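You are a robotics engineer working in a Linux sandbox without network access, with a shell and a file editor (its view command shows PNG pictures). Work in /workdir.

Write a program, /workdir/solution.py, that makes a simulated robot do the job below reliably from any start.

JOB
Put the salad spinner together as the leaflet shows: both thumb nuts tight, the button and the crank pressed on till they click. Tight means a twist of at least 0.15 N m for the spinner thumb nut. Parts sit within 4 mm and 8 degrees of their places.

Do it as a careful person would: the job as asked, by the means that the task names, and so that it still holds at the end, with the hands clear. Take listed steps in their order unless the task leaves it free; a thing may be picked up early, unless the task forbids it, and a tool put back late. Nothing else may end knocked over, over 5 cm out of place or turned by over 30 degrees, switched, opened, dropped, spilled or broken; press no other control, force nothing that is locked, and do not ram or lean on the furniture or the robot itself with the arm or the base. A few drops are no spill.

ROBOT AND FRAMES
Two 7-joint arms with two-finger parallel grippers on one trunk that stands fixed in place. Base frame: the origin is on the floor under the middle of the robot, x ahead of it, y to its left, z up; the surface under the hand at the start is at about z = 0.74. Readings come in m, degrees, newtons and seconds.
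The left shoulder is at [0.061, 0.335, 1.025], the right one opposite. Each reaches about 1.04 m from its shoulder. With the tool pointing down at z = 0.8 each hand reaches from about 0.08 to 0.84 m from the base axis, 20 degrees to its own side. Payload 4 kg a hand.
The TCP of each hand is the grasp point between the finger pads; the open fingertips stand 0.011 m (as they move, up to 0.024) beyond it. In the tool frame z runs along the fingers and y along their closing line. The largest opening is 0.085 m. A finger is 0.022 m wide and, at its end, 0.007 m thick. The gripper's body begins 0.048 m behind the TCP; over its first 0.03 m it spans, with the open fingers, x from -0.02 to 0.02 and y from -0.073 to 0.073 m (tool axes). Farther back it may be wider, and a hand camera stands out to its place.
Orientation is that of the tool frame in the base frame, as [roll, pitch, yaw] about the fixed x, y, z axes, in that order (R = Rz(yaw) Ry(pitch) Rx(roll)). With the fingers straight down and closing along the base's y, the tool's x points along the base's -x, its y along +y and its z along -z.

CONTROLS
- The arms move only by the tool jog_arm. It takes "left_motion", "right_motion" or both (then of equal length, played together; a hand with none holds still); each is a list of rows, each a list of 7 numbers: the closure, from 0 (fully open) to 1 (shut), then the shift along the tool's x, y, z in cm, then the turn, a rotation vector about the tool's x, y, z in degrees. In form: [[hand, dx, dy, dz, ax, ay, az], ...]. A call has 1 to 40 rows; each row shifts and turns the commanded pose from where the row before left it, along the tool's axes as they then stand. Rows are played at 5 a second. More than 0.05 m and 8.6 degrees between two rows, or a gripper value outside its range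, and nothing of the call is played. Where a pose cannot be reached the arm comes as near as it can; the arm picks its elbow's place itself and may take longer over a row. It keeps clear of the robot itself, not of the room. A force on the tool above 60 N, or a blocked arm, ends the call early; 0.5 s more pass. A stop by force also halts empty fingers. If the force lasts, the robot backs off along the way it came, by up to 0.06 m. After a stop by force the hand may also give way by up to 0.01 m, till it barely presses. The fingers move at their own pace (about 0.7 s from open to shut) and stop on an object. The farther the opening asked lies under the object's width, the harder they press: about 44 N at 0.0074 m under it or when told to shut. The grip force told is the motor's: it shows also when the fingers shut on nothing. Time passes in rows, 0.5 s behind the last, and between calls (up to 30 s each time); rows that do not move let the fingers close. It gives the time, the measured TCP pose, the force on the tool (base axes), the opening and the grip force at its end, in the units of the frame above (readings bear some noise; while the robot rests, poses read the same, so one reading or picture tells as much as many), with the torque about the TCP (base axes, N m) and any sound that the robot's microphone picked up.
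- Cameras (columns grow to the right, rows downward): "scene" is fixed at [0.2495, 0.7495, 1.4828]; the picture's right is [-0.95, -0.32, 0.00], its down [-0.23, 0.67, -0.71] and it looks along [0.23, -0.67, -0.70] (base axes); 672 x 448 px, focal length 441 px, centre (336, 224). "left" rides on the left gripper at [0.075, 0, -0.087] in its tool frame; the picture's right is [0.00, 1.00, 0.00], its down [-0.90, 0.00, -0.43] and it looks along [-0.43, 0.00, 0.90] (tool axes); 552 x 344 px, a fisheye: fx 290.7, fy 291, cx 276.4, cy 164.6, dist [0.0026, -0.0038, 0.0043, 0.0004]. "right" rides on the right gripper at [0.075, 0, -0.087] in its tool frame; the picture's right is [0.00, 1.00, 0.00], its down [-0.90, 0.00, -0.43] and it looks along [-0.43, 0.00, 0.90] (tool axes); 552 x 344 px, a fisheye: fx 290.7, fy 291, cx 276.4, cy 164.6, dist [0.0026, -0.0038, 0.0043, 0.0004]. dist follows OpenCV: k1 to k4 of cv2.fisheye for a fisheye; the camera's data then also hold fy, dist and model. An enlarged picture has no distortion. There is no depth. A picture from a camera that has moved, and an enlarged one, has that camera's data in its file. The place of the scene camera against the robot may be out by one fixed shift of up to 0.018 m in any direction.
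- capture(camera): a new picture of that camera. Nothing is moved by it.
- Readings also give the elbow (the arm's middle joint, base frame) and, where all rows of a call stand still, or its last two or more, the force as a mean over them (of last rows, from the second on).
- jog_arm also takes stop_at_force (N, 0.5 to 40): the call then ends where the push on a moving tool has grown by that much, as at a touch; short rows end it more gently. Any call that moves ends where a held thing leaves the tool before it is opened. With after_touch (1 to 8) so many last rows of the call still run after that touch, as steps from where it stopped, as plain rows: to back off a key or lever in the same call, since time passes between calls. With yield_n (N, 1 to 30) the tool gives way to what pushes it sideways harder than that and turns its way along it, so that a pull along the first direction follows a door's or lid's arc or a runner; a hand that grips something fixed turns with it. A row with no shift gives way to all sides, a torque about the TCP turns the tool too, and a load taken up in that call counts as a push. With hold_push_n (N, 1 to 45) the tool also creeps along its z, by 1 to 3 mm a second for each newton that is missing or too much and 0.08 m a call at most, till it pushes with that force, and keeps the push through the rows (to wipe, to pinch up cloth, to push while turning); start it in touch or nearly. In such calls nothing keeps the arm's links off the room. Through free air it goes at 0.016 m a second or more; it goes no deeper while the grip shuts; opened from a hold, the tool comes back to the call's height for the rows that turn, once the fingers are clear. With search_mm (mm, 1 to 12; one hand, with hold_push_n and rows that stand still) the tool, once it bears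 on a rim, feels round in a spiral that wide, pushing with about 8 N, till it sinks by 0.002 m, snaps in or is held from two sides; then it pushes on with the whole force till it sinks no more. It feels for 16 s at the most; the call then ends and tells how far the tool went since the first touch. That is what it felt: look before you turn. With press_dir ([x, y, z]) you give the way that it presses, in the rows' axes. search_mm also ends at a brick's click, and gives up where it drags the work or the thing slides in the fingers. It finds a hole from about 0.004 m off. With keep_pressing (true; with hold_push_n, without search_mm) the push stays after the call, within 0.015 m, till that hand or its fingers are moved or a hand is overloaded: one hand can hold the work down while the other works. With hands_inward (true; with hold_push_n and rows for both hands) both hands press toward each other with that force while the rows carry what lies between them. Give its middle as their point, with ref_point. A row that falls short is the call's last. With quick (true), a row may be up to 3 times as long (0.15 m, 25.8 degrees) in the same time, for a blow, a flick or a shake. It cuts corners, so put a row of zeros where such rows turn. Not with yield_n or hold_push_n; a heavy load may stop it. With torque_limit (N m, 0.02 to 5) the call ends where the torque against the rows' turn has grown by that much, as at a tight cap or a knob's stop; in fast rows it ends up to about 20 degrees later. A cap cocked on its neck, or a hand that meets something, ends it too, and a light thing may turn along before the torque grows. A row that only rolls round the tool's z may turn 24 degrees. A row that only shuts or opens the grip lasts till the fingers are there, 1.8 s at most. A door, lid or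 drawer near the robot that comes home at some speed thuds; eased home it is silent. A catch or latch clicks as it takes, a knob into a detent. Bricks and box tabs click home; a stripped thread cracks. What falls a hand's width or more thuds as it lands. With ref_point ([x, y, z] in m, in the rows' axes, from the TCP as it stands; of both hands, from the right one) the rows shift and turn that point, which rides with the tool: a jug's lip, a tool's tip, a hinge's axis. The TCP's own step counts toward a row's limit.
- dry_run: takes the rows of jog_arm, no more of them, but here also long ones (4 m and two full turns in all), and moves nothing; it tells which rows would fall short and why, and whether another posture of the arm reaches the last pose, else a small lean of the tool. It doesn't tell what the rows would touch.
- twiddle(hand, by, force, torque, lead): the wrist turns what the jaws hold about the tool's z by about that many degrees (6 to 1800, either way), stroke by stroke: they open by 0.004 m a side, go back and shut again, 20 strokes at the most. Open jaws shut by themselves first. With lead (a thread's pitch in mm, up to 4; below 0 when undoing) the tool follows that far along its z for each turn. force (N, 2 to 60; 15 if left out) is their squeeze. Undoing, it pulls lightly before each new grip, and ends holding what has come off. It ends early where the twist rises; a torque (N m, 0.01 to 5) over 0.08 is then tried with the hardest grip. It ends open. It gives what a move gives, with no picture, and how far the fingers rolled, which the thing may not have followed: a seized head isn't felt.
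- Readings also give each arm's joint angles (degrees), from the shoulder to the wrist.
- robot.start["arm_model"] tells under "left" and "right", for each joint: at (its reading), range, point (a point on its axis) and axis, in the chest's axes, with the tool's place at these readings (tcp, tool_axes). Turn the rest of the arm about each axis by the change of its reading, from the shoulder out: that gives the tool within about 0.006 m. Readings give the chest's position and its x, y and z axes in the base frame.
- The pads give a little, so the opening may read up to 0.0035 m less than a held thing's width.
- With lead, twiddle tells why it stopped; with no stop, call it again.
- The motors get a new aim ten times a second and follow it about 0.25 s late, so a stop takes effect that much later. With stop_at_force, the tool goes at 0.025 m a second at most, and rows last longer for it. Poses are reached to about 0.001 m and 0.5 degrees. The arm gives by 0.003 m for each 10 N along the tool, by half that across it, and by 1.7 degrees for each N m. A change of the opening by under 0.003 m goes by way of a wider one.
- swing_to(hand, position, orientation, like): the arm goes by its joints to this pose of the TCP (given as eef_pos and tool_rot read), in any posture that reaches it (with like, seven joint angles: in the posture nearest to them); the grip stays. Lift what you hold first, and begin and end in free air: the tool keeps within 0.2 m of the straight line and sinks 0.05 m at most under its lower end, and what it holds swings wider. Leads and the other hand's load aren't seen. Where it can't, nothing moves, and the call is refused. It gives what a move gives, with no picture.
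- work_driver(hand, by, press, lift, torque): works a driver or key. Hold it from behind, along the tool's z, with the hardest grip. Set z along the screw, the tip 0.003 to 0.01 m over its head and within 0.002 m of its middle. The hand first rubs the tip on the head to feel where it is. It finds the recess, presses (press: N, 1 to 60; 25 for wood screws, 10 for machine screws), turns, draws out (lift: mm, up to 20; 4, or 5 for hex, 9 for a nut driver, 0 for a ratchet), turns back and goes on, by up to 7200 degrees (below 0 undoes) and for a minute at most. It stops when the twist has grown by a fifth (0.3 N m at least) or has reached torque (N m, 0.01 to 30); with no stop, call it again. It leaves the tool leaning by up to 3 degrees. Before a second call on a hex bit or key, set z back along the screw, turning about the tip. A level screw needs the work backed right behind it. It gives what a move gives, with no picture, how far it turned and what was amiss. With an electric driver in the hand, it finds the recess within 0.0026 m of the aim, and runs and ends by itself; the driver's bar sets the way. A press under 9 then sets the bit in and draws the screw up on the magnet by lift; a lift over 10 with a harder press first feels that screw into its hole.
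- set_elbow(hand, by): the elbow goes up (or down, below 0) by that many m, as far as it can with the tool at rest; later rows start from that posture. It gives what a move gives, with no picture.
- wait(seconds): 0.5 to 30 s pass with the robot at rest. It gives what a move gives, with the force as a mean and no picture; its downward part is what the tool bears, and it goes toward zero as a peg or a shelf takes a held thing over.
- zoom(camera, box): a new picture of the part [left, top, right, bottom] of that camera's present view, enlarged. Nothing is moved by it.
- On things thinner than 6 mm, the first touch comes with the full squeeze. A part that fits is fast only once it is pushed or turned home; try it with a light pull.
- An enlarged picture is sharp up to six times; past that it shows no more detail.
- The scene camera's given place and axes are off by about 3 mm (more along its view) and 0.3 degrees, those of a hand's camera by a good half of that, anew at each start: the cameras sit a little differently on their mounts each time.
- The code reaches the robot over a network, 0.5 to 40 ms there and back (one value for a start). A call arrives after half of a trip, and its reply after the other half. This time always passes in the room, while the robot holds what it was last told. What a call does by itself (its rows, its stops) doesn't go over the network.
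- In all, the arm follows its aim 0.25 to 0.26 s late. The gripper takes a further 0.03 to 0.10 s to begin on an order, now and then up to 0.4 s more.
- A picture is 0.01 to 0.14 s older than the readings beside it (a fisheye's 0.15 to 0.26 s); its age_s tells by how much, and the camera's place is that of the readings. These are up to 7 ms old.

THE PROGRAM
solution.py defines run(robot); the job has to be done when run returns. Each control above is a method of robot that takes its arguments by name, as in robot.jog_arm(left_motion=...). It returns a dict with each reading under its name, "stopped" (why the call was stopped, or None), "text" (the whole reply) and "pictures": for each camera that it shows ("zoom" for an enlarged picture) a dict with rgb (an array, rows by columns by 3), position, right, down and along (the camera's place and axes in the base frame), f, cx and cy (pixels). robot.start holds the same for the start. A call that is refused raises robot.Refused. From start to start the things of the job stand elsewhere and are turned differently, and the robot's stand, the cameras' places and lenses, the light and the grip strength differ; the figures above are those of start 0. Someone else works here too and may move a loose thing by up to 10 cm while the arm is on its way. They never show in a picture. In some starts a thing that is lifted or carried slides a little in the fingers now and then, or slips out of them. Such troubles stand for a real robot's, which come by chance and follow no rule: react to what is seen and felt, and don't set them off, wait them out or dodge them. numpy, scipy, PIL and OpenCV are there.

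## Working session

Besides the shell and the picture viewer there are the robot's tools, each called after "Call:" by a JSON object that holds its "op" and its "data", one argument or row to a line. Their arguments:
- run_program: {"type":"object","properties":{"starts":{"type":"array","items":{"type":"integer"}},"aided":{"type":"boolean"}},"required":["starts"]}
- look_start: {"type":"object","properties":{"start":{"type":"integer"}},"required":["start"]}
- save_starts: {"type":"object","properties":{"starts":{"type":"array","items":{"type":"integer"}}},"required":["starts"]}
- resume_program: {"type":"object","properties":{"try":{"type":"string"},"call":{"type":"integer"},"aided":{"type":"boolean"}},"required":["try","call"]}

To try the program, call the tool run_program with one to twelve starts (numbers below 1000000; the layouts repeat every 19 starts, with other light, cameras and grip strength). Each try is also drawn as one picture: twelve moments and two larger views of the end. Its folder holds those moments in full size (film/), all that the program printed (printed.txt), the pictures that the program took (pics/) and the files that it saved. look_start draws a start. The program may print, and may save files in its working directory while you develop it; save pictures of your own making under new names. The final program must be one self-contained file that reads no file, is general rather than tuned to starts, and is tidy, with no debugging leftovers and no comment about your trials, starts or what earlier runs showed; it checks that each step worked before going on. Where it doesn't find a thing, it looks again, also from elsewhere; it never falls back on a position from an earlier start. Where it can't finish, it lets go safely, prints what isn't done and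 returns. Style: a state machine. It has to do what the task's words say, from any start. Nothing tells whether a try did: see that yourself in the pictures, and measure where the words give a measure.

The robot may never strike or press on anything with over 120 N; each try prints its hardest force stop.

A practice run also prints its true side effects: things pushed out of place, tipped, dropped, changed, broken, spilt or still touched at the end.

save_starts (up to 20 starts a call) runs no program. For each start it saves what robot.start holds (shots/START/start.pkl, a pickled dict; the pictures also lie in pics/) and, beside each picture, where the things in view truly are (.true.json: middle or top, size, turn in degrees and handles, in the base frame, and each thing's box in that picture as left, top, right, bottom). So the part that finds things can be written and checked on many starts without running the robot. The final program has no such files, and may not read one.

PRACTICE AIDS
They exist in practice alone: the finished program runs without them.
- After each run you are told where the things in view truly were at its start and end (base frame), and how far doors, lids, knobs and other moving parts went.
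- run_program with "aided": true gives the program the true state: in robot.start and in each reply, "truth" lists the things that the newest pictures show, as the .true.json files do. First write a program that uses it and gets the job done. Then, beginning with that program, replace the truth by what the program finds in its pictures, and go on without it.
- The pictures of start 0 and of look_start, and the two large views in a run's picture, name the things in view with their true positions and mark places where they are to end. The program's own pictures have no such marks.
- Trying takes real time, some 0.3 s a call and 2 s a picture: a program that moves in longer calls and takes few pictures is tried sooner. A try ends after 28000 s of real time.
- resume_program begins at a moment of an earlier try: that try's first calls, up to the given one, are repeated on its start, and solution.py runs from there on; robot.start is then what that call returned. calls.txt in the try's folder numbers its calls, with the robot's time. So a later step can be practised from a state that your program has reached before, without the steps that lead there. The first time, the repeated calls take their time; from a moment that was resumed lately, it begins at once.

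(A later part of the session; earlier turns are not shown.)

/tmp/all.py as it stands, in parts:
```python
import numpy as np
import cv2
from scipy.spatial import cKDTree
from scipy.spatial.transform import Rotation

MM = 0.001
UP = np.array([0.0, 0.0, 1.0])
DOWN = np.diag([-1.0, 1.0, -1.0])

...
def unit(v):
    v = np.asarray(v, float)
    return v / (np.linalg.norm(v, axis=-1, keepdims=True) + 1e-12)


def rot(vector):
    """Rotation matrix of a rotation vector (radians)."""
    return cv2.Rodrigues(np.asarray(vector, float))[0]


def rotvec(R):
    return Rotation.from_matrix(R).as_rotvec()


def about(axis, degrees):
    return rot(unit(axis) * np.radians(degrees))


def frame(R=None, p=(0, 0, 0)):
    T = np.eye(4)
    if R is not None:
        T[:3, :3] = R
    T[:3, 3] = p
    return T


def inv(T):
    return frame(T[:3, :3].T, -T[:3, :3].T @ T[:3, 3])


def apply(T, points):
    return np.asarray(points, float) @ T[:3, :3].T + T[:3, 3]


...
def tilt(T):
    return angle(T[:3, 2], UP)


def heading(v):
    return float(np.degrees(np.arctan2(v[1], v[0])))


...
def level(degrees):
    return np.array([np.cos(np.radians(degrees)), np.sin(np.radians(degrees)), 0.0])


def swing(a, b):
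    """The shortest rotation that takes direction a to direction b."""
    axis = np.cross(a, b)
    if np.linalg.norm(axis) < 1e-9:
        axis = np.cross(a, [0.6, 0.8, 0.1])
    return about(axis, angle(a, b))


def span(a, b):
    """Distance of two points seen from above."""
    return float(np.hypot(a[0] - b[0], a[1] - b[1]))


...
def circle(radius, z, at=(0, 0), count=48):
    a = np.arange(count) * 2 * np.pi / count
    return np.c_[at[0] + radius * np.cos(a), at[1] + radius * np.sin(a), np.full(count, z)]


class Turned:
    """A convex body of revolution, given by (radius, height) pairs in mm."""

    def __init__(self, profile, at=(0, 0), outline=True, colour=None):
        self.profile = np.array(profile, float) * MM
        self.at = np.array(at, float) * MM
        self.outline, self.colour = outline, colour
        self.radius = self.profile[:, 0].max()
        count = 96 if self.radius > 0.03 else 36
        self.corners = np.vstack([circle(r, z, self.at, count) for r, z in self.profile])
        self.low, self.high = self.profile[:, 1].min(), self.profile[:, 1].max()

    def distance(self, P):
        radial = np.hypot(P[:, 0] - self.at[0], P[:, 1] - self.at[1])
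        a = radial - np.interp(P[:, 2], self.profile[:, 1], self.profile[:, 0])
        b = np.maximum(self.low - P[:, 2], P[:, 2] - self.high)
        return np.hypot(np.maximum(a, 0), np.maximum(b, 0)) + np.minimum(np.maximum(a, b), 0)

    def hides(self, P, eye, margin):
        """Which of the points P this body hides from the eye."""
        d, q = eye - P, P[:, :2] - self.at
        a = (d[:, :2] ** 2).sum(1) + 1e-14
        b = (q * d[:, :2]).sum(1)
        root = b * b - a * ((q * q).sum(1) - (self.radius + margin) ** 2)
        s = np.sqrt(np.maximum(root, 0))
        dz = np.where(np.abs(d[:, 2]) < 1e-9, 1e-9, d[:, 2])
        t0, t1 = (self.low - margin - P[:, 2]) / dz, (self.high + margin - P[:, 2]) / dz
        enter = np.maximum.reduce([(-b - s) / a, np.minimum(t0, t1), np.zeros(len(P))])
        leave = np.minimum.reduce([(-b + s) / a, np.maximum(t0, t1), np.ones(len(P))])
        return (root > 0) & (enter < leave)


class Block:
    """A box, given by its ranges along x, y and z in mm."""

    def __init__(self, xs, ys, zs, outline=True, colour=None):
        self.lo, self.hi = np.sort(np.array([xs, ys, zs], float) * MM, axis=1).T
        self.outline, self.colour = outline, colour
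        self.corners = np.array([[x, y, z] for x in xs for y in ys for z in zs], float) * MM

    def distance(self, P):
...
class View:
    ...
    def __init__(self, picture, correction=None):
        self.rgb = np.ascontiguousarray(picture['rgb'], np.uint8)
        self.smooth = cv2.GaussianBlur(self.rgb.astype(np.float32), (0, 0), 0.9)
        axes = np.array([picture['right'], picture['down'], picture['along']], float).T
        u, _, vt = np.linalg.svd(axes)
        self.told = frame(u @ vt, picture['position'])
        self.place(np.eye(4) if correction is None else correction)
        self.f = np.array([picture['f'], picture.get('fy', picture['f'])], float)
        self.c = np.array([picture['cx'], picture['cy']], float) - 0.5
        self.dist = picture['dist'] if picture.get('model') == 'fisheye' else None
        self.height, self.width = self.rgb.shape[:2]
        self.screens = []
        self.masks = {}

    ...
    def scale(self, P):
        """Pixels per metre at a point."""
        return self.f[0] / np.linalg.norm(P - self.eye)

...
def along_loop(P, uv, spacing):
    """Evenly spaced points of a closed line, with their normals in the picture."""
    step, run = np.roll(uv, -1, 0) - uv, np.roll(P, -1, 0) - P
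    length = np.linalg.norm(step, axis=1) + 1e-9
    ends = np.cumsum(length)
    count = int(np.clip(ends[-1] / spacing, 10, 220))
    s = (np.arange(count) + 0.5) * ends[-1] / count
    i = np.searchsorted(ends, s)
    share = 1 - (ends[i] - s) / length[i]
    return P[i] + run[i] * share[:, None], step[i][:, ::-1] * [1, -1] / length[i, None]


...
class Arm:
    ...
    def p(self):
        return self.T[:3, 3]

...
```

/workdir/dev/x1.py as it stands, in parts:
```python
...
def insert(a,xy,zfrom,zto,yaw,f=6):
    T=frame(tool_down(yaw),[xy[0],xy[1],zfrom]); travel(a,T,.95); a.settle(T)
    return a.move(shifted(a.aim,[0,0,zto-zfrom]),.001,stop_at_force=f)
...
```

View /workdir/m.png

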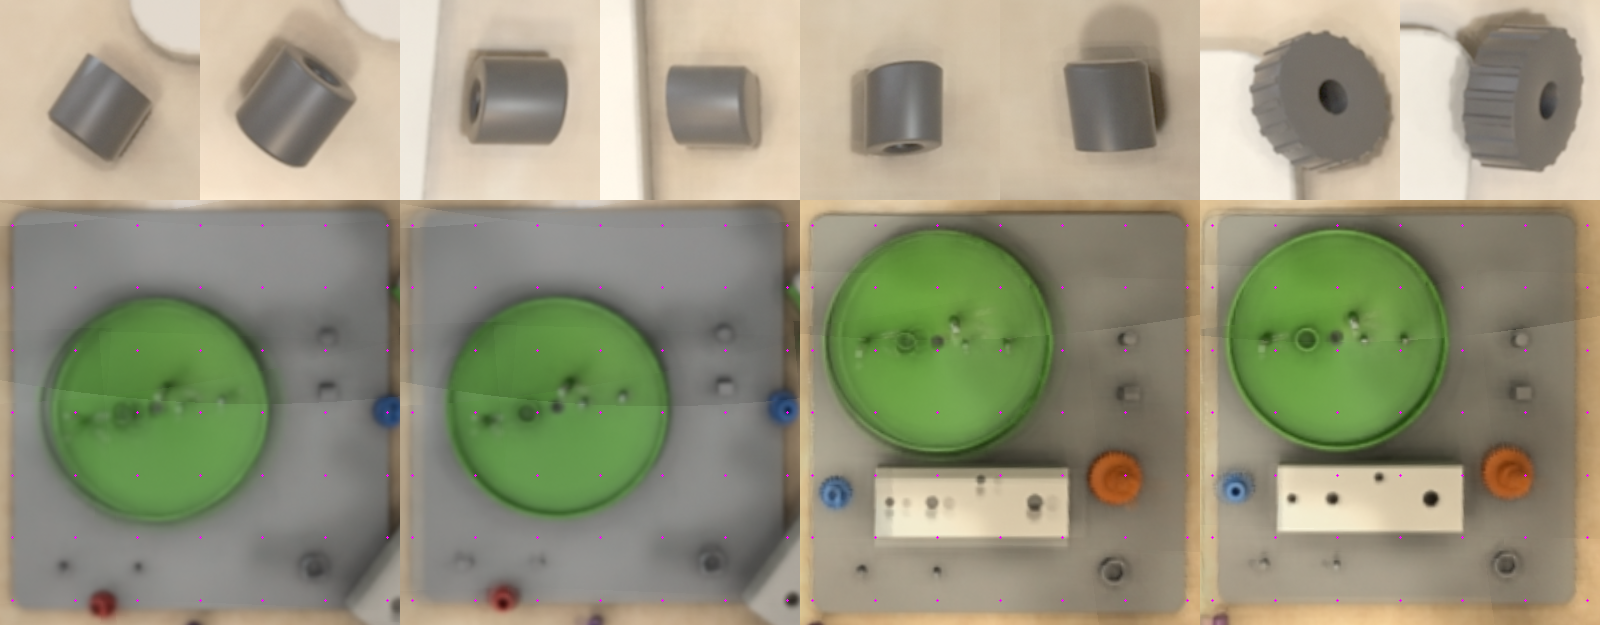

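```bash
cd /workdir/dev; mkdir -p old; cp p*.py old/; python3 - <<'E'
s=open('p1_geo.py').read()
i=s.index('class Turned:')
head=s[:i].replace("import numpy as np\nimport cv2\nfrom scipy.spatial import cKDTree\nfrom scipy.spatial.transform import Rotation\n",'''"""Puts the salad spinner together as its leaflet shows.

The hand cameras find each part and measure its pose by fitting a model of it to their pictures. The nearer arm
picks it up (and stands it up first if it lies), measures it again in the fingers, and sets it in by touch.
A state machine (class Job) runs these steps, checks each of them and goes back where one did not work.
Lengths are in metres, except in the models of the parts and of the hand, which are in millimetres.
"""
import copy
from typing import NamedTuple

import cv2
import numpy as np
from scipy.spatial.transform import Rotation
''').replace("MM = 0.001\n","MM = 0.001\nTABLE = 0.74\n")
open('p1_geo.py','w').write(head+'''class Turned:
    """A body of revolution, given by (radius, height) pairs; with a bore it is a tube."""

    def __init__(self, profile, at=(0, 0), bore=0.0, kind='plain'):
        self.profile = np.array(profile, float) * MM
        self.at, self.bore, self.kind = np.array(at, float) * MM, bore * MM, kind
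        self.radius = self.profile[:, 0].max()
        self.low, self.high = self.profile[:, 1].min(), self.profile[:, 1].max()
        count = 96 if self.radius > 0.03 else 32
        self.corners = np.vstack([circle(r, z, self.at, count) for r, z in self.profile])

    def shifted(self, by):
        body = copy.copy(self)
        body.profile, body.at, body.corners = self.profile + [0, by[2]], self.at + by[:2], self.corners + by
        body.low, body.high = self.low + by[2], self.high + by[2]
        return body

    def distance(self, P):
        radial = np.hypot(P[:, 0] - self.at[0], P[:, 1] - self.at[1])
        a = radial - np.interp(P[:, 2], self.profile[:, 1], self.profile[:, 0])
        if self.bore:
            a = np.maximum(a, self.bore - radial)
        b = np.maximum(self.low - P[:, 2], P[:, 2] - self.high)
        return np.hypot(np.maximum(a, 0), np.maximum(b, 0)) + np.minimum(np.maximum(a, b), 0)

    def hides(self, P, eye, margin):
        """Which of the points P this body hides from the eye."""
        d, q = eye - P, P[:, :2] - self.at
        a = (d[:, :2] ** 2).sum(1) + 1e-14
        b = (q * d[:, :2]).sum(1)
        root = b * b - a * ((q * q).sum(1) - (self.radius + margin) ** 2)
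        s = np.sqrt(np.maximum(root, 0))
        dz = np.where(np.abs(d[:, 2]) < 1e-9, 1e-9, d[:, 2])
        t0, t1 = (self.low - margin - P[:, 2]) / dz, (self.high + margin - P[:, 2]) / dz
        enter = np.maximum(np.maximum((-b - s) / a, np.minimum(t0, t1)), 0)
        leave = np.minimum(np.minimum((-b + s) / a, np.maximum(t0, t1)), 1)
        return (root > 0) & (enter < leave)

    def skin(self, step):
        """Points on the body's side."""
        heights = np.linspace(self.low, self.high, int((self.high - self.low) / step) + 2)
        count = int(2 * np.pi * self.radius / step) + 6
        return np.vstack([circle(self.radius, z, self.at, count) for z in heights])


class Block:
    """A box, given by its ranges along x, y and z."""

    def __init__(self, xs, ys, zs, kind='plain'):
        self.lo, self.hi = np.sort(np.array([xs, ys, zs], float) * MM, axis=1).T
        self.kind = kind
        self.corners = np.array([[x, y, z] for x in xs for y in ys for z in zs], float) * MM

    def shifted(self, by):
        body = copy.copy(self)
        body.lo, body.hi, body.corners = self.lo + by, self.hi + by, self.corners + by
        return body

    def distance(self, P):
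        q = np.maximum(self.lo - P, P - self.hi)
        return np.linalg.norm(np.maximum(q, 0), axis=1) + np.minimum(q.max(1), 0)

    def hides(self, P, eye, margin):
        d = eye - P
        d = np.where(np.abs(d) < 1e-9, 1e-9, d)
        t0, t1 = (self.lo - margin - P) / d, (self.hi + margin - P) / d
        return np.maximum(np.minimum(t0, t1).max(1), 0) < np.minimum(np.maximum(t0, t1).min(1), 1)

    def skin(self, step):
        """Points on the box's faces."""
        ticks = [np.linspace(a, b, int((b - a) / step) + 2) for a, b in zip(self.lo, self.hi)]
        P = np.stack(np.meshgrid(*ticks), -1).reshape(-1, 3)
        return P[((P == self.lo) | (P == self.hi)).any(1)]


def peg(radius, low, high, chamfer=0.0, **more):
    top = [(radius, high - chamfer), (radius - chamfer, high)] if chamfer else [(radius, high)]
    return Turned([(radius, low)] + top, **more)


def ring(radius, z, at=(0, 0)):
    """A circular edge that shows from above."""
    return circle(radius * MM, z * MM, np.array(at) * MM, 96 if radius > 30 else 32)


def rectangle(xs, ys, z):
    return np.array([(xs[0], ys[0], z), (xs[1], ys[0], z), (xs[1], ys[1], z), (xs[0], ys[1], z)], float) * MM
''')
E
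cat > p2_shapes.py <<'E'


# ---------------------------------------------------------------- the parts

class Handle(NamedTuple):
    """An upright stretch of a part that the fingers can close on, and the height for the fingertips on it."""
    width: float
    low: float
    high: float
    tips: float
    at: tuple = (0, 0)
    flat: bool = False


class Shape:
    """A rigid thing. Its frame has the origin in the middle of its foot, and z upward as it sits in the spinner.

    bodies: convex pieces whose outlines show. Their kind is 'plain', 'toothed' (the outline is ragged),
        'white' (not of the thing's colour) or 'faint' (the outline is of no use).
    edges: further edges on its upper side.
    solids: what the hand has to keep clear of, where that differs from the bodies.
    socket: whether a blind hole in the foot is all that tells its two ends apart.
    """

    def __init__(self, name, colour, bodies, edges=(), solids=None, handles=(), round_=True, socket=False):
        self.name, self.colour, self.bodies, self.edges = name, colour, bodies, list(edges)
        self.solids = bodies if solids is None else solids
        self.handles, self.round, self.socket = handles, round_, socket
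        self.corners = np.vstack([body.corners for body in self.solids + bodies] + self.edges)
        low, high = self.corners.min(0), self.corners.max(0)
        self.height, self.middle = high[2], (low + high) / 2
        self.size = 2 * np.linalg.norm(self.corners - self.middle, axis=1).max()

    def centre(self, T):
        return apply(T, self.middle)

    def lowest(self, T):
        return apply(T, self.corners)[:, 2].min()

    def distance(self, P):
        return min(solid.distance(P).min() for solid in self.solids)

    def flipped(self, T):
        return T @ frame(about([1, 0, 0], 180), [0, 0, self.height])


def joined(name, members):
    """One shape out of (shape, offset in mm) pairs."""
    bodies, edges = [], []
    for shape, offset in members:
        by = np.array(offset, float) * MM
        bodies += [body.shifted(by) for body in shape.bodies]
        edges += [edge + by for edge in shape.edges]
    return Shape(name, None, bodies, edges, round_=False)


def gear(name, colour, radius, bore):
    bodies = [peg(radius, 0, 7.4, kind='toothed'), peg(7.5, 7.4, 17.3)]
    return Shape(name, colour, bodies, [ring(bore, 17.3)], handles=[Handle(15, 7.4, 17.3, 9)])


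STUDS = [(-56, 0), (13, 17)]
LID_PEGS = ([peg(4.5, 10, 30.5, at=at) for at in STUDS] + [peg(3, 30.5, 46, 1, at=at) for at in STUDS]
            + [peg(3, 10, 25.7, 0.6, at=(x, 0)) for x in (22, 54)] + [peg(9.5, 10, 17, at=(-24, 0))])

BOWL = Shape('bowl', None, [peg(2.5, 3, 16, 0.8)], [ring(85, 100), ring(82.2, 100)],
             [peg(85, 0, 100, bore=82), peg(85, 0, 3), peg(2.5, 0, 16)])
BUSH = Shape('pivot bush', 'dark', [peg(8, 0, 16, 1)], handles=[Handle(16, 0, 15, 7.5)], socket=True)
BASKET = Shape('basket', None, [peg(14, 2, 17)], [ring(75.5, 78), ring(73, 78)],
               [peg(75.5, 0, 78, bore=72.5), peg(75, 0, 2.5), peg(14, 0, 17)], [Handle(28, 2.5, 17, 6.5)])
DISC = Shape('drive disc', 'yellow', [peg(76.6, 5.8, 8.2), peg(12, 8.2, 17.5), peg(4.5, 17.5, 42, 1.8)],
             solids=[peg(72.5, 0, 6), peg(76.6, 5.8, 8.2), peg(12, 8.2, 17.5), peg(4.5, 17.5, 42)],
             handles=[Handle(9, 17.5, 40, 20)])
LID = Shape('lid', 'green', LID_PEGS, [ring(88, 22), ring(85, 22), ring(7, 17, (-24, 0))],
            LID_PEGS + [peg(88, 7, 22, bore=85), peg(85, 0, 10)],
            [Handle(9, 10, 30.5, 14.5, STUDS[1])], round_=False)
LID_OUTLINE = Shape('lid', 'green', [peg(88, 8, 22)])
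PINION = gear('red pinion', 'red', 10.2, 5)
IDLER = gear('blue idler gear', 'blue', 12, 3.55)
CRANK_GEAR = Shape('orange crank gear', 'orange',
                   [peg(20, 0, 7.4, kind='toothed'), peg(9, 7.4, 17), peg(5.5, 17, 40, 1.4)],
                   handles=[Handle(11, 17, 38.5, 21)])
PLUNGER = Shape('brake plunger', 'purple', [peg(6.5, 0, 17.7), peg(4, 17.7, 36, 1)],
                handles=[Handle(8, 17.7, 35, 20.5), Handle(13, 0, 17.7, 9)])
COVER = Shape('gear cover', None, [Block((-67, 79), (-26, 26), (0, 23), kind='faint')],
              [rectangle((-67, 79), (-26, 26), 23), ring(4.85, 23, (-24, 0)), ring(6, 23, (54, 0))]
              + [ring(3.65, 23, at) for at in STUDS],
              handles=[Handle(52, 0, 23, 9, (6, 0), flat=True)], round_=False)
NUT = Shape('thumb nut', 'dark', [peg(12.5, 0, 14)], [ring(3.3, 14)], handles=[Handle(25, 0, 14, 7)])
BUTTON = Shape('brake button', 'red', [peg(8, 0, 14, 1)], handles=[Handle(16, 0, 13, 6)], socket=True)
CRANK = Shape('crank', 'green',
              [peg(9.5, 0, 21.7, 1), Block((7.5, 50), (-6.2, 6.2), (15.8, 20.6)),
               Turned([(5.6, 20.6), (10, 26.4), (10, 43), (7, 46)], at=(43.3, 0), kind='white')],
              handles=[Handle(19, 0, 20.7, 7), Handle(20, 26.4, 43, 28, (43.3, 0))], round_=False)
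CRANK_AT_REST = about([0, 1, 0], 21.5)

BOARD_PEGS = [peg(3.5, 8, 24, at=(-110, -125)), peg(3, 8, 24, at=(-50, -125)), peg(10, 8, 18, at=(90, -122)),
              peg(5.5, 8, 24, at=(100, 62)), peg(7.5, 8, 24, at=(100, 19))]
BOARD = Shape('board', None, [Block((-150, 150), (-160, 160), (0, 8), kind='faint')],
              [rectangle((-150, 150), (-160, 160), 8)], round_=False)
PEG_BOARD = Shape('board', None, BOARD_PEGS, solids=BOARD.solids + BOARD_PEGS, round_=False)

LOOKALIKES = {BUSH: NUT, NUT: BUSH, PINION: BUTTON, BUTTON: PINION}


class Step(NamedTuple):
    """One step of the leaflet.

    seat: where the part's foot goes, in the spinner's frame (the bowl's foot, x along the lid's row of gears).
    entry: how far above that the part first meets what it goes on.
    onto: a part with some play of its own that it goes on, and which is measured by itself.
    finish: 'screw' or 'click' where setting the part down is not all.
    """
    shape: Shape
    seat: tuple
    entry: float
    onto: Shape = None
    finish: str = None
    turn: float = 0.0

    def pose(self, spinner):
        return spinner @ frame(about(UP, self.turn), np.array(self.seat) * MM)


STEPS = [
    Step(BUSH, (0, 0, 4), 12),
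    Step(BASKET, (0, 0, 7), 13),
    Step(DISC, (0, 0, 79), 7, onto=BASKET),
    Step(LID, (0, 0, 93), 21, onto=DISC),
    Step(PINION, (0, 0, 103), 18),
    Step(IDLER, (22, 0, 103), 16),
    Step(CRANK_GEAR, (54, 0, 103), 16),
    Step(PLUNGER, (-24, 0, 103), 7),
    Step(COVER, (0, 0, 103.7), 19),
    Step(NUT, (*STUDS[0], 127), 12, finish='screw'),
    Step(NUT, (*STUDS[1], 127), 12, finish='screw'),
    Step(BUTTON, (-24, 0, 131), 8, onto=PLUNGER, finish='click'),
    Step(CRANK, (54, 0, 128.5), 14.5, onto=CRANK_GEAR, finish='click', turn=-90),
]


def finger_blocks(gap):
    """The two fingers with their links, in the tool's frame (gap in metres)."""
    h, t = gap / MM / 2, reach_of_tips(gap) / MM
    blocks = []
    for s in (-1, 1):
        blocks += [Block((-11, 11), (s * h, s * (h + 7)), (t - 37.5, t)),
                   Block((-9, 9), (s * (h + 7), s * (h + 14)), (t - 37.5, t - 7)),
                   Block((-14, 14), (s * (h + 1), s * (h + 22)), (t - 52, t - 30)),
                   Block((-20, 20), (s * (h + 1), s * (h + 34)), (t - 62, t - 41)),
                   Block((-20, 20), (0, s * (64 + h / 4.5)), (-95, -48))]
    return blocks


def reach_of_tips(gap):
    """How far the fingertips stand beyond the TCP at an opening."""
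    return float(np.interp(gap, [0, 0.025, 0.0425, 0.059, 0.073, 0.085], [24, 23.8, 22, 18.9, 15, 10.6])) * MM


WRIST_SKIN = np.vstack([peg(39, -150, -78).skin(0.015), peg(48, -330, -150).skin(0.025),
                        Block((57, 94), (-16, 16), (-106, -72)).skin(0.008),
                        Block((40, 85), (-48, 48), (-185, -145)).skin(0.025)])


@functools.lru_cache(64)
def hand_skin(gap):
    """Points all over the hand, its camera and the wrist, in the tool's frame."""
    steps = [2.5, 3.5, 5, 7, 10] * 2
    return np.vstack([block.skin(step * MM) for block, step in zip(finger_blocks(gap), steps)] + [WRIST_SKIN])
E
sed -i 's/^import copy$/import copy\nimport functools/' p1_geo.py
cat > p3_vision.py <<'E'


# ---------------------------------------------------------------- pictures

HUES = {'red': (-25, 14, 0.38), 'orange': (15, 29, 0.55), 'yellow': (37, 58, 0.5),
        'green': (72, 160, 0.24), 'blue': (195, 240, 0.25), 'purple': (250, 332, 0.2)}


def disk(radius):
    size = 2 * max(int(round(radius)), 1) + 1
    return cv2.getStructuringElement(cv2.MORPH_ELLIPSE, (size, size))


def paint(image, uv, value):
    """Fills the convex hull of some pixel positions."""
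    hull = cv2.convexHull(np.round(np.clip(uv, -2e4, 2e4) * 8).astype(np.int32))
    cv2.fillConvexPoly(image, hull, value, shift=3)


def sample(image, uv):
    uv = np.atleast_2d(uv).astype(np.float32)
    grid = uv if uv.ndim == 3 else uv[None]
    values = cv2.remap(image, grid[..., 0], grid[..., 1], cv2.INTER_LINEAR, borderMode=cv2.BORDER_REPLICATE)
    return values if uv.ndim == 3 else values[0]


def told_place(picture):
    u, _, vt = np.linalg.svd(np.array([picture['right'], picture['down'], picture['along']], float).T)
    return frame(u @ vt, picture['position'])


class Camera:
    """The lens of a picture at some place; `blind` marks the pixels that the hand and its load cover."""

    def __init__(self, picture, T):
        self.f = np.array([picture['f'], picture.get('fy', picture['f'])], float)
        self.c = np.array([picture['cx'], picture['cy']], float) - 0.5
        self.dist = picture['dist'] if picture.get('model') == 'fisheye' else None
        self.height, self.width = picture['rgb'].shape[:2]
        self.blind = np.zeros((self.height, self.width), np.uint8)
        self.T = T

    @property
    def eye(self):
        return self.T[:3, 3]

    def bend(self, t):
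        k = self.dist
        return t * (1 + k[0] * t ** 2 + k[1] * t ** 4 + k[2] * t ** 6 + k[3] * t ** 8)

    def project(self, P):
        Q = (np.asarray(P, float) - self.eye) @ self.T[:3, :3]
        if self.dist is None:
            return Q[..., :2] / np.maximum(Q[..., 2:], 1e-3) * self.f + self.c
        r = np.hypot(Q[..., 0], Q[..., 1]) + 1e-12
        return Q[..., :2] * (self.bend(np.arctan2(r, Q[..., 2])) / r)[..., None] * self.f + self.c

    def ray(self, uv):
        q = (np.asarray(uv, float) - self.c) / self.f
        if self.dist is None:
            return unit(np.append(q, 1.0)) @ self.T[:3, :3].T
        r = np.linalg.norm(q) + 1e-12
        t = r * r / self.bend(r)
        return np.append(q / r * np.sin(t), np.cos(t)) @ self.T[:3, :3].T

    def on_level(self, uv, z):
        d = self.ray(uv)
        return self.eye + np.multiply.outer((z - self.eye[2]) / min(d[2], -1e-3), d)

    def scale(self, P):
        """Pixels per metre at a point."""
        return self.f[0] / np.linalg.norm(P - self.eye)

    def cover(self, bodies, T):
        for body in bodies:
            paint(self.blind, self.project(apply(T, body.corners if self.dist is None else body.skin(0.02))), 1)

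    def sees(self, uv):
        inside = ((uv > 2) & (uv < [self.width - 3, self.height - 3])).all(-1)
        u, v = np.moveaxis(np.where(inside[..., None], uv + 0.5, 0).astype(int), -1, 0)
        return inside & (self.blind[v, u] == 0)


class View(Camera):
    """A picture, with its camera's place corrected by that camera's calibration."""

    def __init__(self, picture, correction):
        self.told = told_place(picture)
        super().__init__(picture, self.told @ correction)
        self.rgb = np.ascontiguousarray(picture['rgb'], np.uint8)
        self.masks = {}

    @functools.cached_property
    def tones(self):
        """The picture, smoothed, and with the shades brought up."""
        return np.sqrt(cv2.GaussianBlur(self.rgb.astype(np.float32), (0, 0), 0.9) + 10) * 20

    def mask(self, colour):
        """The pixels of a colour; 'dark' is what is much darker than all around it."""
        if colour not in self.masks:
            rgb = cv2.GaussianBlur(self.rgb.astype(np.float32) / 255, (0, 0), 0.5 if self.dist else 1.2)
            hue, saturation, value = cv2.split(cv2.cvtColor(rgb, cv2.COLOR_RGB2HSV))
            if colour == 'dark':
                shrink = min(1.0, 600 * max(self.eye[2] - TABLE - 0.03, 0.1) / self.f[0])
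                small = cv2.resize(value, None, fx=shrink, fy=shrink, interpolation=cv2.INTER_AREA)
                around = cv2.morphologyEx(cv2.medianBlur(small, 3), cv2.MORPH_CLOSE, disk(11))
                mask = value < 0.58 * cv2.resize(around, value.shape[::-1])
            else:
                low, high, least = HUES[colour]
                mask = ((hue - low) % 360 < high - low) & (saturation > least) & (value > 0.07)
            self.masks[colour] = (mask & (self.blind == 0)).astype(np.uint8)
        return self.masks[colour]

    def blob(self, shape, P):
        """The patch of a shape's colour near the point P, with its gaps filled; None where there is none."""
        scale, mask = self.scale(P), self.mask(shape.colour)
        if shape.colour == 'dark' and self.dist is None:
            mask = cv2.morphologyEx(mask, cv2.MORPH_OPEN, disk(1.6 * MM * scale))
        mask = cv2.morphologyEx(mask, cv2.MORPH_CLOSE, disk(min(2.5 * MM * scale, 14)))
        u, v = self.project(P)
        reach = (0.5 * shape.size + 0.004) * scale
        best, most = None, 0.02 * (shape.size * scale) ** 2
        for line in cv2.findContours(mask, cv2.RETR_EXTERNAL, cv2.CHAIN_APPROX_SIMPLE)[0]:
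            area = cv2.contourArea(line) + len(line) / 2
            if most < area < 2 * (shape.size * scale) ** 2:
                worth = area * (1 + min(cv2.pointPolygonTest(line, (u, v), True), 0) / reach)
                if worth > most:
                    best, most = line, worth
        return None if best is None else cv2.drawContours(np.zeros_like(mask), [best], 0, 1, -1)


# ---------------------------------------------------------------- fitting shapes to pictures

def along_loop(P, uv, spacing):
    """Evenly spaced points of a closed line, with their normals in the picture."""
    step, run = np.roll(uv, -1, 0) - uv, np.roll(P, -1, 0) - P
    length = np.linalg.norm(step, axis=1) + 1e-9
    ends = np.cumsum(length)
    count = int(np.clip(ends[-1] / spacing, 12, 200))
    s = (np.arange(count) + 0.5) * ends[-1] / count
    i = np.searchsorted(ends, s)
    share = 1 - (ends[i] - s) / length[i]
    return P[i] + run[i] * share[:, None], step[i][:, ::-1] * [1, -1] / length[i, None]


def contour(shape, T, view):
    """The edges of a shape that a view shows.

    Gives their points, their outward normals in the picture, which of them border the shape's patch of colour,
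    and which of them are crisp.
    """
    eye = apply(inv(T), view.eye)
    spacing = 7 if view.dist is None else 3
    lines, owners = [], []
    for k, body in enumerate(shape.bodies):
        if body.kind != 'faint':
            uv = view.project(apply(T, body.corners))
            hull = cv2.convexHull(uv.astype(np.float32), returnPoints=False)[:, 0]
            lines.append(along_loop(body.corners[hull], uv[hull], spacing))
            owners.append(k)
    for edge in shape.edges:
        if unit(eye - edge[0])[2] > 0.15:
            lines.append(along_loop(edge, view.project(apply(T, edge)), spacing))
            owners.append(-1)
    if not lines:
        return np.zeros((0, 3)), np.zeros((0, 2)), np.zeros(0, bool), np.zeros(0, bool)
    P, n = np.vstack([line[0] for line in lines]), np.vstack([line[1] for line in lines])
    owner = np.repeat(owners, [len(line[0]) for line in lines])
    kind = np.array([body.kind for body in shape.bodies] + ['edge'])[owner]
    keep, border = view.sees(view.project(apply(T, P))), (kind == 'plain') | (kind == 'toothed')
    behind = P + unit(P - eye) * shape.size
    for k, body in enumerate(shape.bodies):
        keep &= (owner == k) | ~body.hides(P, eye, -0.15 * MM)
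        if shape.colour and body.kind != 'white':
            border &= (owner == k) | ~body.hides(behind, eye, -0.15 * MM)
    return apply(T, P[keep]), n[keep], border[keep], kind[keep] != 'toothed'


def strongest_edges(view, uv, n, reach):
    """Along each normal: the offset of the best edge within reach (pixels), and how clear it is (0 to 1)."""
    half = int(np.ceil(reach)) + 3
    s = np.arange(-half, half + 1.0)
    line = uv[:, None] + s[None, :, None] * n[:, None]
    side = n[:, None, ::-1] * [1.5, -1.5]
    profile = sum(sample(view.tones, line + k * side) for k in (-1, 0, 1)) / 3
    slope = np.linalg.norm(profile[:, 2:] - profile[:, :-2], axis=2)
    s = s[1:-1]
    peak = np.zeros_like(slope, bool)
    peak[:, 2:-2] = (slope[:, 2:-2] >= slope[:, 1:-3]) & (slope[:, 2:-2] > slope[:, 3:-1])
    score = peak * np.sqrt(slope) * np.exp(-0.5 * (s / reach) ** 2)
    i = np.clip(score.argmax(1), 2, len(s) - 3)
    rows = np.arange(len(uv))
    a, b, c = slope[rows, i - 1], slope[rows, i], slope[rows, i + 1]
    offset = s[i] + np.clip(0.5 * (a - c) / np.minimum(a - 2 * b + c, -1e-6), -0.5, 0.5)
    return offset, np.clip((b - 2) / 10, 0, 1) * (score.max(1) > 0)


def border_distance(blob):
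    """For each pixel, how far outside a patch it lies (below 0 inside)."""
    outside, inside = (cv2.distanceTransform(m, cv2.DIST_L2, 5) for m in (1 - blob, blob))
    return np.where(blob > 0, 0.5 - inside, outside - 0.5).astype(np.float32)


def edge_rows(view, P, n, pivot):
    """How far points move along their normals in a view (pixels) for a shift, and for a turn about the pivot."""
    uv = view.project(P)
    slope = np.stack([((view.project(P + 1e-5 * e) - uv) * n).sum(1) / 1e-5 for e in np.eye(3)], 1)
    return np.c_[slope, np.cross(P - pivot, slope)]


def misfits(shape, T, view, reach, border=None, rough=False):
    """Contour points with their normals, how far off the picture shows them (pixels), and weights.

    The border of the colour patch stands in for ragged edges; a rough fit goes by that border alone.
    """
    P, n, outer, crisp = contour(shape, T, view)
    if len(P) == 0:
        return P, n, np.zeros(0), np.zeros(0)
    uv = view.project(P)
    if rough:
        offset, weight = np.zeros(len(P)), np.zeros(len(P))
    else:
        offset, weight = strongest_edges(view, uv, n, max(reach * view.scale(shape.centre(T)), 2.0))
        weight *= crisp
    if border is not None:
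        use = outer & (rough | ~crisp)
        offset[use], weight[use] = -sample(border, uv)[use], 1.0
    return P, n, offset, weight


def robust_step(A, r, weight, width, stiffness, pull):
    """Least squares with a prior (stiffness, pull), in which residuals far over their width count little."""
    x = np.zeros(A.shape[1])
    for _ in range(4):
        w = weight / (1 + ((r - A @ x) / width) ** 2) / (2 * width) ** 2
        x = np.linalg.solve((A.T * w) @ A + stiffness, (A.T * w) @ r + stiffness @ pull)
    return x


def moved(T, pivot, x):
    """T turned about a point by x[3:] and shifted by x[:3]."""
    R = rot(x[3:])
    return frame(R, pivot - R @ pivot + x[:3]) @ T


def slack(shifts, turns, axes=np.eye(3)):
    """A prior: how far a pose may be off along (mm) and about (degrees) some axes."""
    K = np.zeros((6, 6))
    K[:3, :3] = axes @ np.diag((np.array(shifts) * MM) ** -2.0) @ axes.T
    K[3:, 3:] = axes @ np.diag(np.radians(turns) ** -2.0) @ axes.T
    return K


FREE = slack((15, 15, 10), (25, 25, 25))
LEVEL = slack((15, 15, 10), (0.01, 0.01, 25))


def refine(shape, T, views, reaches, prior=FREE, borders=None, rough=False, about_pose=None):
    """Moves a pose till the shape's edges lie on those in the views; reaches (mm) are the search ranges in turn."""
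    home = T if about_pose is None else about_pose
    for reach in np.array(reaches) * MM:
        pivot, terms = shape.centre(T), []
        for view, border in zip(views, borders or [None] * len(views)):
            P, n, offset, weight = misfits(shape, T, view, reach, border, rough)
            width = max(0.4 * reach * view.scale(pivot), 1.0)
            terms.append((edge_rows(view, P, n, pivot), offset, weight, np.full(len(P), width)))
        pull = np.r_[shape.centre(home) - pivot, rotvec(home[:3, :3] @ T[:3, :3].T)]
        T = moved(T, pivot, robust_step(*(np.concatenate(column) for column in zip(*terms)), prior, pull))
    return T


def agreement(shape, T, views, within=0.3):
    """The share of a shape's crisp edges that the views show in their places (within mm), and their number."""
    found, count = 0.0, 0
    for view in views:
        P, n, _, crisp = contour(shape, T, view)
        if crisp.any():
            width = max(within * MM * view.scale(shape.centre(T)), 1.0)
            offset, weight = strongest_edges(view, view.project(P[crisp]), n[crisp], 2.5 * width)
            found += (np.minimum(2 * weight, 1) * np.exp(-0.5 * (offset / width) ** 2)).sum()
            count += int(crisp.sum())
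    return found / max(count, 1), count


class Patch:
    """A shape's patch of colour in a view, cut out small for comparing it with drawn outlines."""
    SIDE = 72

    def __init__(self, shape, view, blob, P):
        self.shape, self.view, self.blob = shape, view, blob
        rows, columns = np.nonzero(blob)
        self.middle = np.array([columns.mean(), rows.mean()])
        self.zoom = self.SIDE / (1.7 * shape.size * view.scale(P))
        ticks = (np.arange(self.SIDE) - self.SIDE / 2) / self.zoom
        grid = np.stack(np.meshgrid(ticks, ticks), -1) + self.middle
        self.open = view.sees(grid)
        self.seen = (sample(blob.astype(np.float32), grid) > 0.5) & self.open

    @functools.cached_property
    def border(self):
        return border_distance(self.blob)

    def drawn(self, T):
        image, eye = np.zeros((self.SIDE, self.SIDE), np.uint8), apply(inv(T), self.view.eye)
        for body in sorted(self.shape.bodies, key=lambda b: -np.linalg.norm(b.corners.mean(0) - eye)):
            uv = (self.view.project(apply(T, body.corners)) - self.middle) * self.zoom + self.SIDE / 2
            paint(image, uv, int(body.kind != 'white'))
        return (image > 0) & self.open

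    def overlap(self, T):
        drawn = self.drawn(T)
        return (drawn & self.seen).sum() / max((drawn | self.seen).sum(), 1)

    def miss(self, T):
        """How far the drawn outline's middle lies from that of the patch (pixels of the view)."""
        rows, columns = np.nonzero(self.drawn(T))
        if len(rows) == 0:
            return np.zeros(2)
        return (np.array([columns.mean(), rows.mean()]) - self.SIDE / 2) / self.zoom


def meeting_point(lines, near):
    """The point nearest to some (origin, direction) lines; where they leave it open, nearest to `near`."""
    A, b = 1e-3 * np.eye(3), 1e-3 * near
    for origin, d in lines:
        across = np.eye(3) - np.outer(d, d)
        A, b = A + across, b + across @ origin
    return np.linalg.solve(A, b)


def attitudes(shape):
    """The ways in which a shape may stand or lie."""
    if shape is CRANK:
        rests = [np.eye(3), CRANK_AT_REST, about([0, 1, 0], 38), about([0, 1, 0], 209),
                 about([1, 0, 0], 90), about([1, 0, 0], -90)]
        return [about(UP, yaw) @ R for R in rests for yaw in range(0, 360, 18)]
    if shape.size > 0.1:
        return [np.eye(3)]
    tilts = [(0, 1), (20, 6), (42, 10), (66, 12), (90, 14)]
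    if len(shape.bodies) > 1:
        tilts += [(114, 12), (138, 8), (160, 5), (180, 1)]
    return [about(level(360 * k / count), degrees) for degrees, count in tilts for k in range(count)]


def poses_by_colour(shape, views, P, keep=3):
    """Fits a coloured shape near P to its patches in the views. Gives (overlap, pose) pairs and the patches."""
    blobs = [(view, view.blob(shape, P)) for view in views]
    patches = [Patch(shape, view, blob, P) for view, blob in blobs if blob is not None]
    if len(patches) < min(2, len(views)):
        return [], patches
    P = meeting_point([(p.view.eye, p.view.ray(p.middle)) for p in patches], P)
    tried = []
    for R in attitudes(shape):
        T = frame(R, P - R @ shape.middle)
        lines = [(p.view.eye, p.view.ray(p.view.project(P) - p.miss(T))) for p in patches]
        T = shifted(T, meeting_point(lines, P) - P)
        tried.append((np.mean([p.overlap(T) for p in patches]) + 0.02 * (tilt(T) < 1), T))
    starts = []
    for _, T in sorted(tried, key=lambda pair: -pair[0]):
        if len(starts) < keep and all(np.linalg.norm(T[:3, 2 if shape.round else slice(3)]
                                                     - S[:3, 2 if shape.round else slice(3)]) > 0.6 for S in starts):
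            starts.append(T)
    views, borders = [p.view for p in patches], [p.border for p in patches]
    poses = [refine(shape, T, views, (4, 3, 2, 1.5), borders=borders, rough=True) for T in starts]
    return sorted(((np.mean([p.overlap(T) for p in patches]), T) for T in poses), key=lambda pair: -pair[0]), patches


def hollowness(shape, T, views):
    """How much darker the middle of a part's foot looks than its rim; None where no view shows the foot."""
    found = []
    for view in views:
        facing = -unit(view.eye - T[:3, 3]) @ T[:3, 2]
        if facing > 0.14:
            hole, rim = (sample(view.rgb, view.project(apply(T, ring(r, 0)))).mean(1) for r in (2, 6))
            found.append((facing, 1 - np.percentile(hole, 30) / (np.median(rim) + 1)))
    return max(found)[1] if found else None


def levelled(shape, T):
    return moved(T, shape.centre(T), np.r_[0, 0, 0, rotvec(swing(T[:3, 2], UP))])


def polish(shape, T, views, reaches, borders=None):
    """Refines a pose; one that is all but level is taken to stand flat."""
    T = refine(shape, T, views, reaches, borders=borders)
    if tilt(T) < 0.15 / shape.size:
        T = refine(shape, levelled(shape, T), views, reaches[-2:], LEVEL, borders)
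    return T


def measure(shape, T, views):
    """The pose of a loose part from enlarged pictures, given about where it is: (quality from 0 to 1, pose)."""
    if shape is LID:
        return measure_lid(T, views)
    if shape.colour is None:
        starts = [T] if shape.round else [T, T @ frame(about(UP, 180), 2 * shape.middle * [1, 1, 0])]
        starts = [shifted(S, [0, 0, dz]) for S in starts for dz in (0, -0.005, 0.005)]
        poses = [polish(shape, S, views, (8, 6, 4, 3, 2, 1.2, 0.8, 0.5)) for S in starts]
        return max(((agreement(shape, S, views, 0.5)[0], S) for S in poses), key=lambda pair: pair[0])
    poses, patches = poses_by_colour(shape, views, shape.centre(T))
    best = (0.0, T)
    for overlap, S in poses:
        if overlap > poses[0][0] - 0.08:
            S = polish(shape, S, [p.view for p in patches], (1.5, 1, 0.7, 0.5), [p.border for p in patches])
            quality = 0.7 * np.mean([p.overlap(S) for p in patches]) + 0.3 * agreement(shape, S, views)[0]
            best = max(best, (quality + 0.01 * (tilt(S) < 1), S), key=lambda pair: pair[0])
    quality, T = best
    if shape.socket:
        foot, head = (hollowness(shape, S, views) for S in (T, shape.flipped(T)))
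        if (0.22 if head is None else head) > (0.22 if foot is None else foot):
            T = polish(shape, shape.flipped(T), views, (0.7, 0.5))
    return quality, T


def measure_lid(T, views):
    poses, _ = poses_by_colour(LID_OUTLINE, views, LID.centre(T))
    if poses and poses[0][0] > 0.8:
        T = poses[0][1]
    rim, pegs = Shape('rim', None, [], LID.edges[:2]), Shape('pegs', None, LID.bodies, LID.edges[2:])
    T = refine(rim, T, views, (3, 2, 1, 0.7))
    turned = [T @ frame(about(UP, yaw)) for yaw in range(0, 360, 4)]
    turned.sort(key=lambda S: -agreement(pegs, S, views, 0.8)[0])
    poses = [polish(LID, S, views, (2.5, 1.5, 1, 0.7, 0.5)) for S in turned[:4]]
    T = max(poses, key=lambda S: agreement(pegs, S, views)[0])
    return agreement(LID, T, views, 0.5)[0], T


def calibrate(shape, T, views, correction):
    """Works out how a hand's camera sits on its mount, from views of one resting part from several sides."""
    prior = np.zeros((12, 12))
    prior[:6, :6], prior[6:, 6:] = FREE, slack((1.5, 1.5, 1.5), (0.2, 0.2, 0.2))
    for reach in np.array((4, 3, 2, 1.5, 1, 0.7, 0.5, 0.4)) * MM:
        pivot, terms = shape.centre(T), []
        for view in views:
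            P, n, offset, weight = misfits(shape, T, view, reach)
            own, axes = -edge_rows(view, P, n, view.eye), view.T[:3, :3]
            rows = np.c_[edge_rows(view, P, n, pivot), own[:, :3] @ axes, own[:, 3:] @ axes]
            terms.append((rows, offset, weight, np.full(len(P), max(0.4 * reach * view.scale(pivot), 1.5))))
        pull = np.r_[np.zeros(6), -correction[:3, 3], -rotvec(correction[:3, :3])]
        x = robust_step(*(np.concatenate(column) for column in zip(*terms)), prior, pull)
        T, correction = moved(T, pivot, x[:6]), correction @ frame(rot(x[9:]), x[6:9])
        for view in views:
            view.T = view.told @ correction
    return T, correction


# ---------------------------------------------------------------- finding things on the table

WORK_AREA = np.array([[0.16, -0.76], [0.86, 0.76]])


def nearest_views(views, P, count):
    seeing = [view for view in views if view.sees(view.project(P + ring(8, 0)[::8])).all()]
    return sorted(seeing, key=lambda view: np.linalg.norm(view.eye - P))[:count]


def spots_by_colour(shape, views, top):
    """Points below the height `top` where several views show a patch of the shape's colour and size."""
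    heights = np.arange(TABLE + 0.004, top, 0.004)
    soft = [cv2.GaussianBlur(view.mask(shape.colour).astype(np.float32), (0, 0), 1.5) for view in views]
    spots = []
    for view in views:
        _, _, stats, middles = cv2.connectedComponentsWithStats(view.mask(shape.colour))
        for (_, _, width, height, area), uv in zip(stats[1:], middles[1:]):
            line = view.on_level(uv, heights)
            size = shape.size * view.scale(line[2])
            if not (0.06 * size ** 2 < area and max(width, height) < 1.9 * size
                    and (WORK_AREA[0] < line[2, :2]).all() and (line[2, :2] < WORK_AREA[1]).all()):
                continue
            votes, voters = np.zeros(len(line)), np.full(len(line), 0.5)
            for other, image in zip(views, soft):
                if other is not view:
                    seen = other.sees(other.project(line)) * (np.linalg.norm(line - other.eye, axis=1) < 0.62)
                    votes, voters = votes + seen * sample(image, other.project(line)), voters + seen
            score = votes / voters - 0.5 * np.abs(heights - TABLE - 0.014)
            spots.append((score.max() * min(1.0, area / (0.2 * size ** 2)), line[score.argmax()]))
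    distinct = []
    for score, P in sorted(spots, key=lambda pair: -pair[0]):
        if score > 0.08 and all(span(P, Q) > 0.55 * shape.size for Q in distinct):
            distinct.append(P)
    return distinct


def edge_map(views, z, step):
    """The work area from above at one height: the edges' strengths, with their directions doubled (two layers)."""
    xs, ys = (np.arange(a, b, step) for a, b in WORK_AREA.T)
    grid = np.stack([*np.meshgrid(xs, ys, indexing='ij'), np.full((len(xs), len(ys)), z)], -1)
    total, count = np.zeros(grid.shape[:2], np.complex64), np.full(grid.shape[:2], 0.3, np.float32)
    for view in views:
        uv = view.project(grid)
        weight = cv2.erode(view.sees(uv).astype(np.float32), disk(2))
        weight *= ((view.eye[2] - z) / np.linalg.norm(grid - view.eye, axis=-1)) ** 4
        image = sample(view.tones, uv)
        square = ((np.gradient(image, axis=0) + 1j * np.gradient(image, axis=1)) ** 2).sum(2)
        total += weight * square / (np.abs(square) + 6)
        count += weight
    total /= count
    return [cv2.GaussianBlur(np.ascontiguousarray(layer), (0, 0), 0.8) for layer in (total.real, total.imag)]


def spots_by_edges(shape, views, floor, count):
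    """Level poses of a shape standing at about the height `floor`, where the views show the outline of its top."""
    step, loop = (0.004 if shape.size > 0.3 else 0.002), shape.edges[0]
    layers = edge_map(views, floor + loop[0, 2], step)
    half = int(shape.size / 2 / step) + 2
    best, yaws = np.full(layers[0].shape, -1, np.float32), np.zeros(layers[0].shape)
    for yaw in [0] if shape.round else np.arange(0, 180, 2 if shape.size > 0.3 else 4):
        flat = ((loop - shape.middle) @ about(UP, yaw).T)[:, :2] / step + half
        at, n = along_loop(flat, flat, 1.0)
        kernel = np.zeros((2 * half + 1, 2 * half + 1), np.complex64)
        np.add.at(kernel, tuple(np.round(at).astype(int).T), (n[:, 0] + 1j * n[:, 1]) ** 2 / len(n))
        score = sum(cv2.filter2D(layer, -1, np.ascontiguousarray(part), borderType=cv2.BORDER_CONSTANT)
                    for layer, part in zip(layers, (kernel.real, kernel.imag)))
        yaws[score > best] = yaw
        best = np.maximum(best, score)
    found = []
    for _ in range(count):
        i, j = np.unravel_index(best.argmax(), best.shape)
        R = about(UP, yaws[i, j])
        middle = np.r_[WORK_AREA[0] + np.array([i, j]) * step, floor]
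        found.append((float(best[i, j]), frame(R, middle - R @ shape.middle * [1, 1, 0])))
        cv2.circle(best, (int(j), int(i)), int(0.3 * shape.size / step), -1, -1)
    return found


def sightings(shape, views, taken, top=TABLE + 0.06):
    """Likely poses of a shape in some whole pictures, best first; `taken(P)` tells where it need not be sought."""
    found = []
    if shape.colour is None:
        for floor in np.arange(TABLE + 0.004, top - 0.03, 0.03) if shape is not BOWL else [TABLE]:
            for score, T in spots_by_edges(shape, views, floor, 6):
                near = nearest_views(views, shape.centre(T), 3)
                if score > 0.1 and near and not taken(shape.centre(T)):
                    T = refine(shape, T, near, (6, 4, 3), slack((5, 5, 4), (3, 3, 3)))
                    found.append((score + 0.3 * agreement(shape, T, near)[0], T))
    else:
        outline = LID_OUTLINE if shape is LID else shape
        for P in [P for P in spots_by_colour(outline, views, top) if not taken(P)][:6]:
            near = nearest_views(views, P, 3)
            for overlap, T in poses_by_colour(outline, near, P, 1)[0] if near else []:
                above = outline.lowest(T) - TABLE
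                if overlap > 0.4 and above > -0.015:
                    found.append((overlap - 4 * max(0.0, above - 0.014) * (top < TABLE + 0.1), T))
    return sorted(found, key=lambda pair: -pair[0])
E
cat > lib.py <<'E'
import sys,glob,pickle,json,os,time
sys.path.insert(0,'/workdir')
src=''.join(open(f).read() for f in sorted(glob.glob('/workdir/dev/p[0-9]*.py')))
open('/tmp/all.py','w').write(src)
exec(compile(src,'/tmp/all.py','exec'))
np.set_printoptions(precision=1,suppress=True,linewidth=200)
def draw(view,items):
    im=view.rgb[...,::-1].copy()
    for shape,T in items:
        P,n,o,c=contour(shape,T,view)
        for (u,v),k in zip(view.project(P),o): cv2.circle(im,(int(u*16),int(v*16)),12,(255,0,255) if k else (255,255,0),-1,cv2.LINE_AA,4)
    return im
def crop(view,im,P,size,out=200):
    u,v=view.project(P); s=size*view.scale(P)/out
    return cv2.warpAffine(im,np.array([[s,0,u-s*out/2],[0,s,v-s*out/2]]),(out,out),flags=cv2.WARP_INVERSE_MAP|cv2.INTER_LINEAR)
def sheet(ims,cols=3,scale=1,out='/workdir/m.png'):
    h=max(i.shape[0] for i in ims);w=max(i.shape[1] for i in ims)
    ims=[cv2.copyMakeBorder(i,0,h-i.shape[0],0,w-i.shape[1],0) for i in ims]
    while len(ims)%cols: ims.append(ims[0]*0)
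    m=np.vstack([np.hstack(ims[i:i+cols]) for i in range(0,len(ims),cols)])
    cv2.imwrite(out,cv2.resize(m,None,fx=scale,fy=scale,interpolation=cv2.INTER_AREA))
def load(s): return pickle.load(open(glob.glob(f'/workdir/runs/013_start{s}/data.pkl')[0],'rb'))
SS=[2,3,5,6,7,11,13,16]
NAMES={'spinner bowl':BOWL,'pivot bush':BUSH,'spinner basket':BASKET,'drive disc':DISC,'spinner lid':LID,'red pinion':PINION,'blue idler gear':IDLER,'orange crank gear':CRANK_GEAR,'brake plunger':PLUNGER,'gear cover':COVER,'spinner thumb nut':NUT,'brake button':BUTTON,'spinner crank':CRANK}
def mkview(e,C=np.eye(4)):
    v=View(e[3],C); v.cover(finger_blocks(e[2]),e[1]); return v
E
cat > t5.py <<'E'
from lib import *
for s in ([int(a) for a in sys.argv[1:]] or SS):
    d=load(s); views=[mkview(d['survey'][k]) for k in (1,2,3,4,7,8,9,10)]; o=[]; t0=time.time()
    for n,sh in NAMES.items():
        f=sightings(sh,views,lambda P:False); tr=d['truth'][n]
        e=[min(np.linalg.norm(sh.centre(T)-t['centre']) for t in tr)*1e3 for _,T in f]
        o.append(n.split()[-1][:4]+':'+','.join('%.2f'%q+('(%d)'%x if x<15 else 'X') for (q,_),x in list(zip(f,e))[:3 if sh.colour=='dark' else 2]))
    b=spots_by_edges(BOARD,views,TABLE,3)
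    print(s,' '.join(o),[(round(q,2),*(T[:2,3]*1e3).round().astype(int).tolist(),round(heading(T[:,0]))) for q,T in b],'%.0fs'%(time.time()-t0))
E
python3 t5.py
```

```text
Traceback (most recent call last):
  File "/workdir/dev/t5.py", line 5, in <module>
    f=sightings(sh,views,lambda P:False); tr=d['truth'][n]
  File "/tmp/all.py", line 897, in sightings
    for P in [P for P in spots_by_colour(outline, views, top) if not taken(P)][:6]:
                         ~~~~~~~~~~~~~~~^^^^^^^^^^^^^^^^^^^^^
  File "/tmp/all.py", line 819, in spots_by_colour
    soft = [cv2.GaussianBlur(view.mask(shape.colour).astype(np.float32), (0, 0), 1.5) for view in views]
                             ~~~~~~~~~^^^^^^^^^^^^^^
  File "/tmp/all.py", line 460, in mask
    rgb = cv2.GaussianBlur(self.rgb.astype(np.float32) / 255, (0, 0), 0.5 if self.dist else 1.2)
                                                                             ^^^^^^^^^
ValueError: The truth value of an array with more than one element is ambiguous. Use a.any() or a.all()
```

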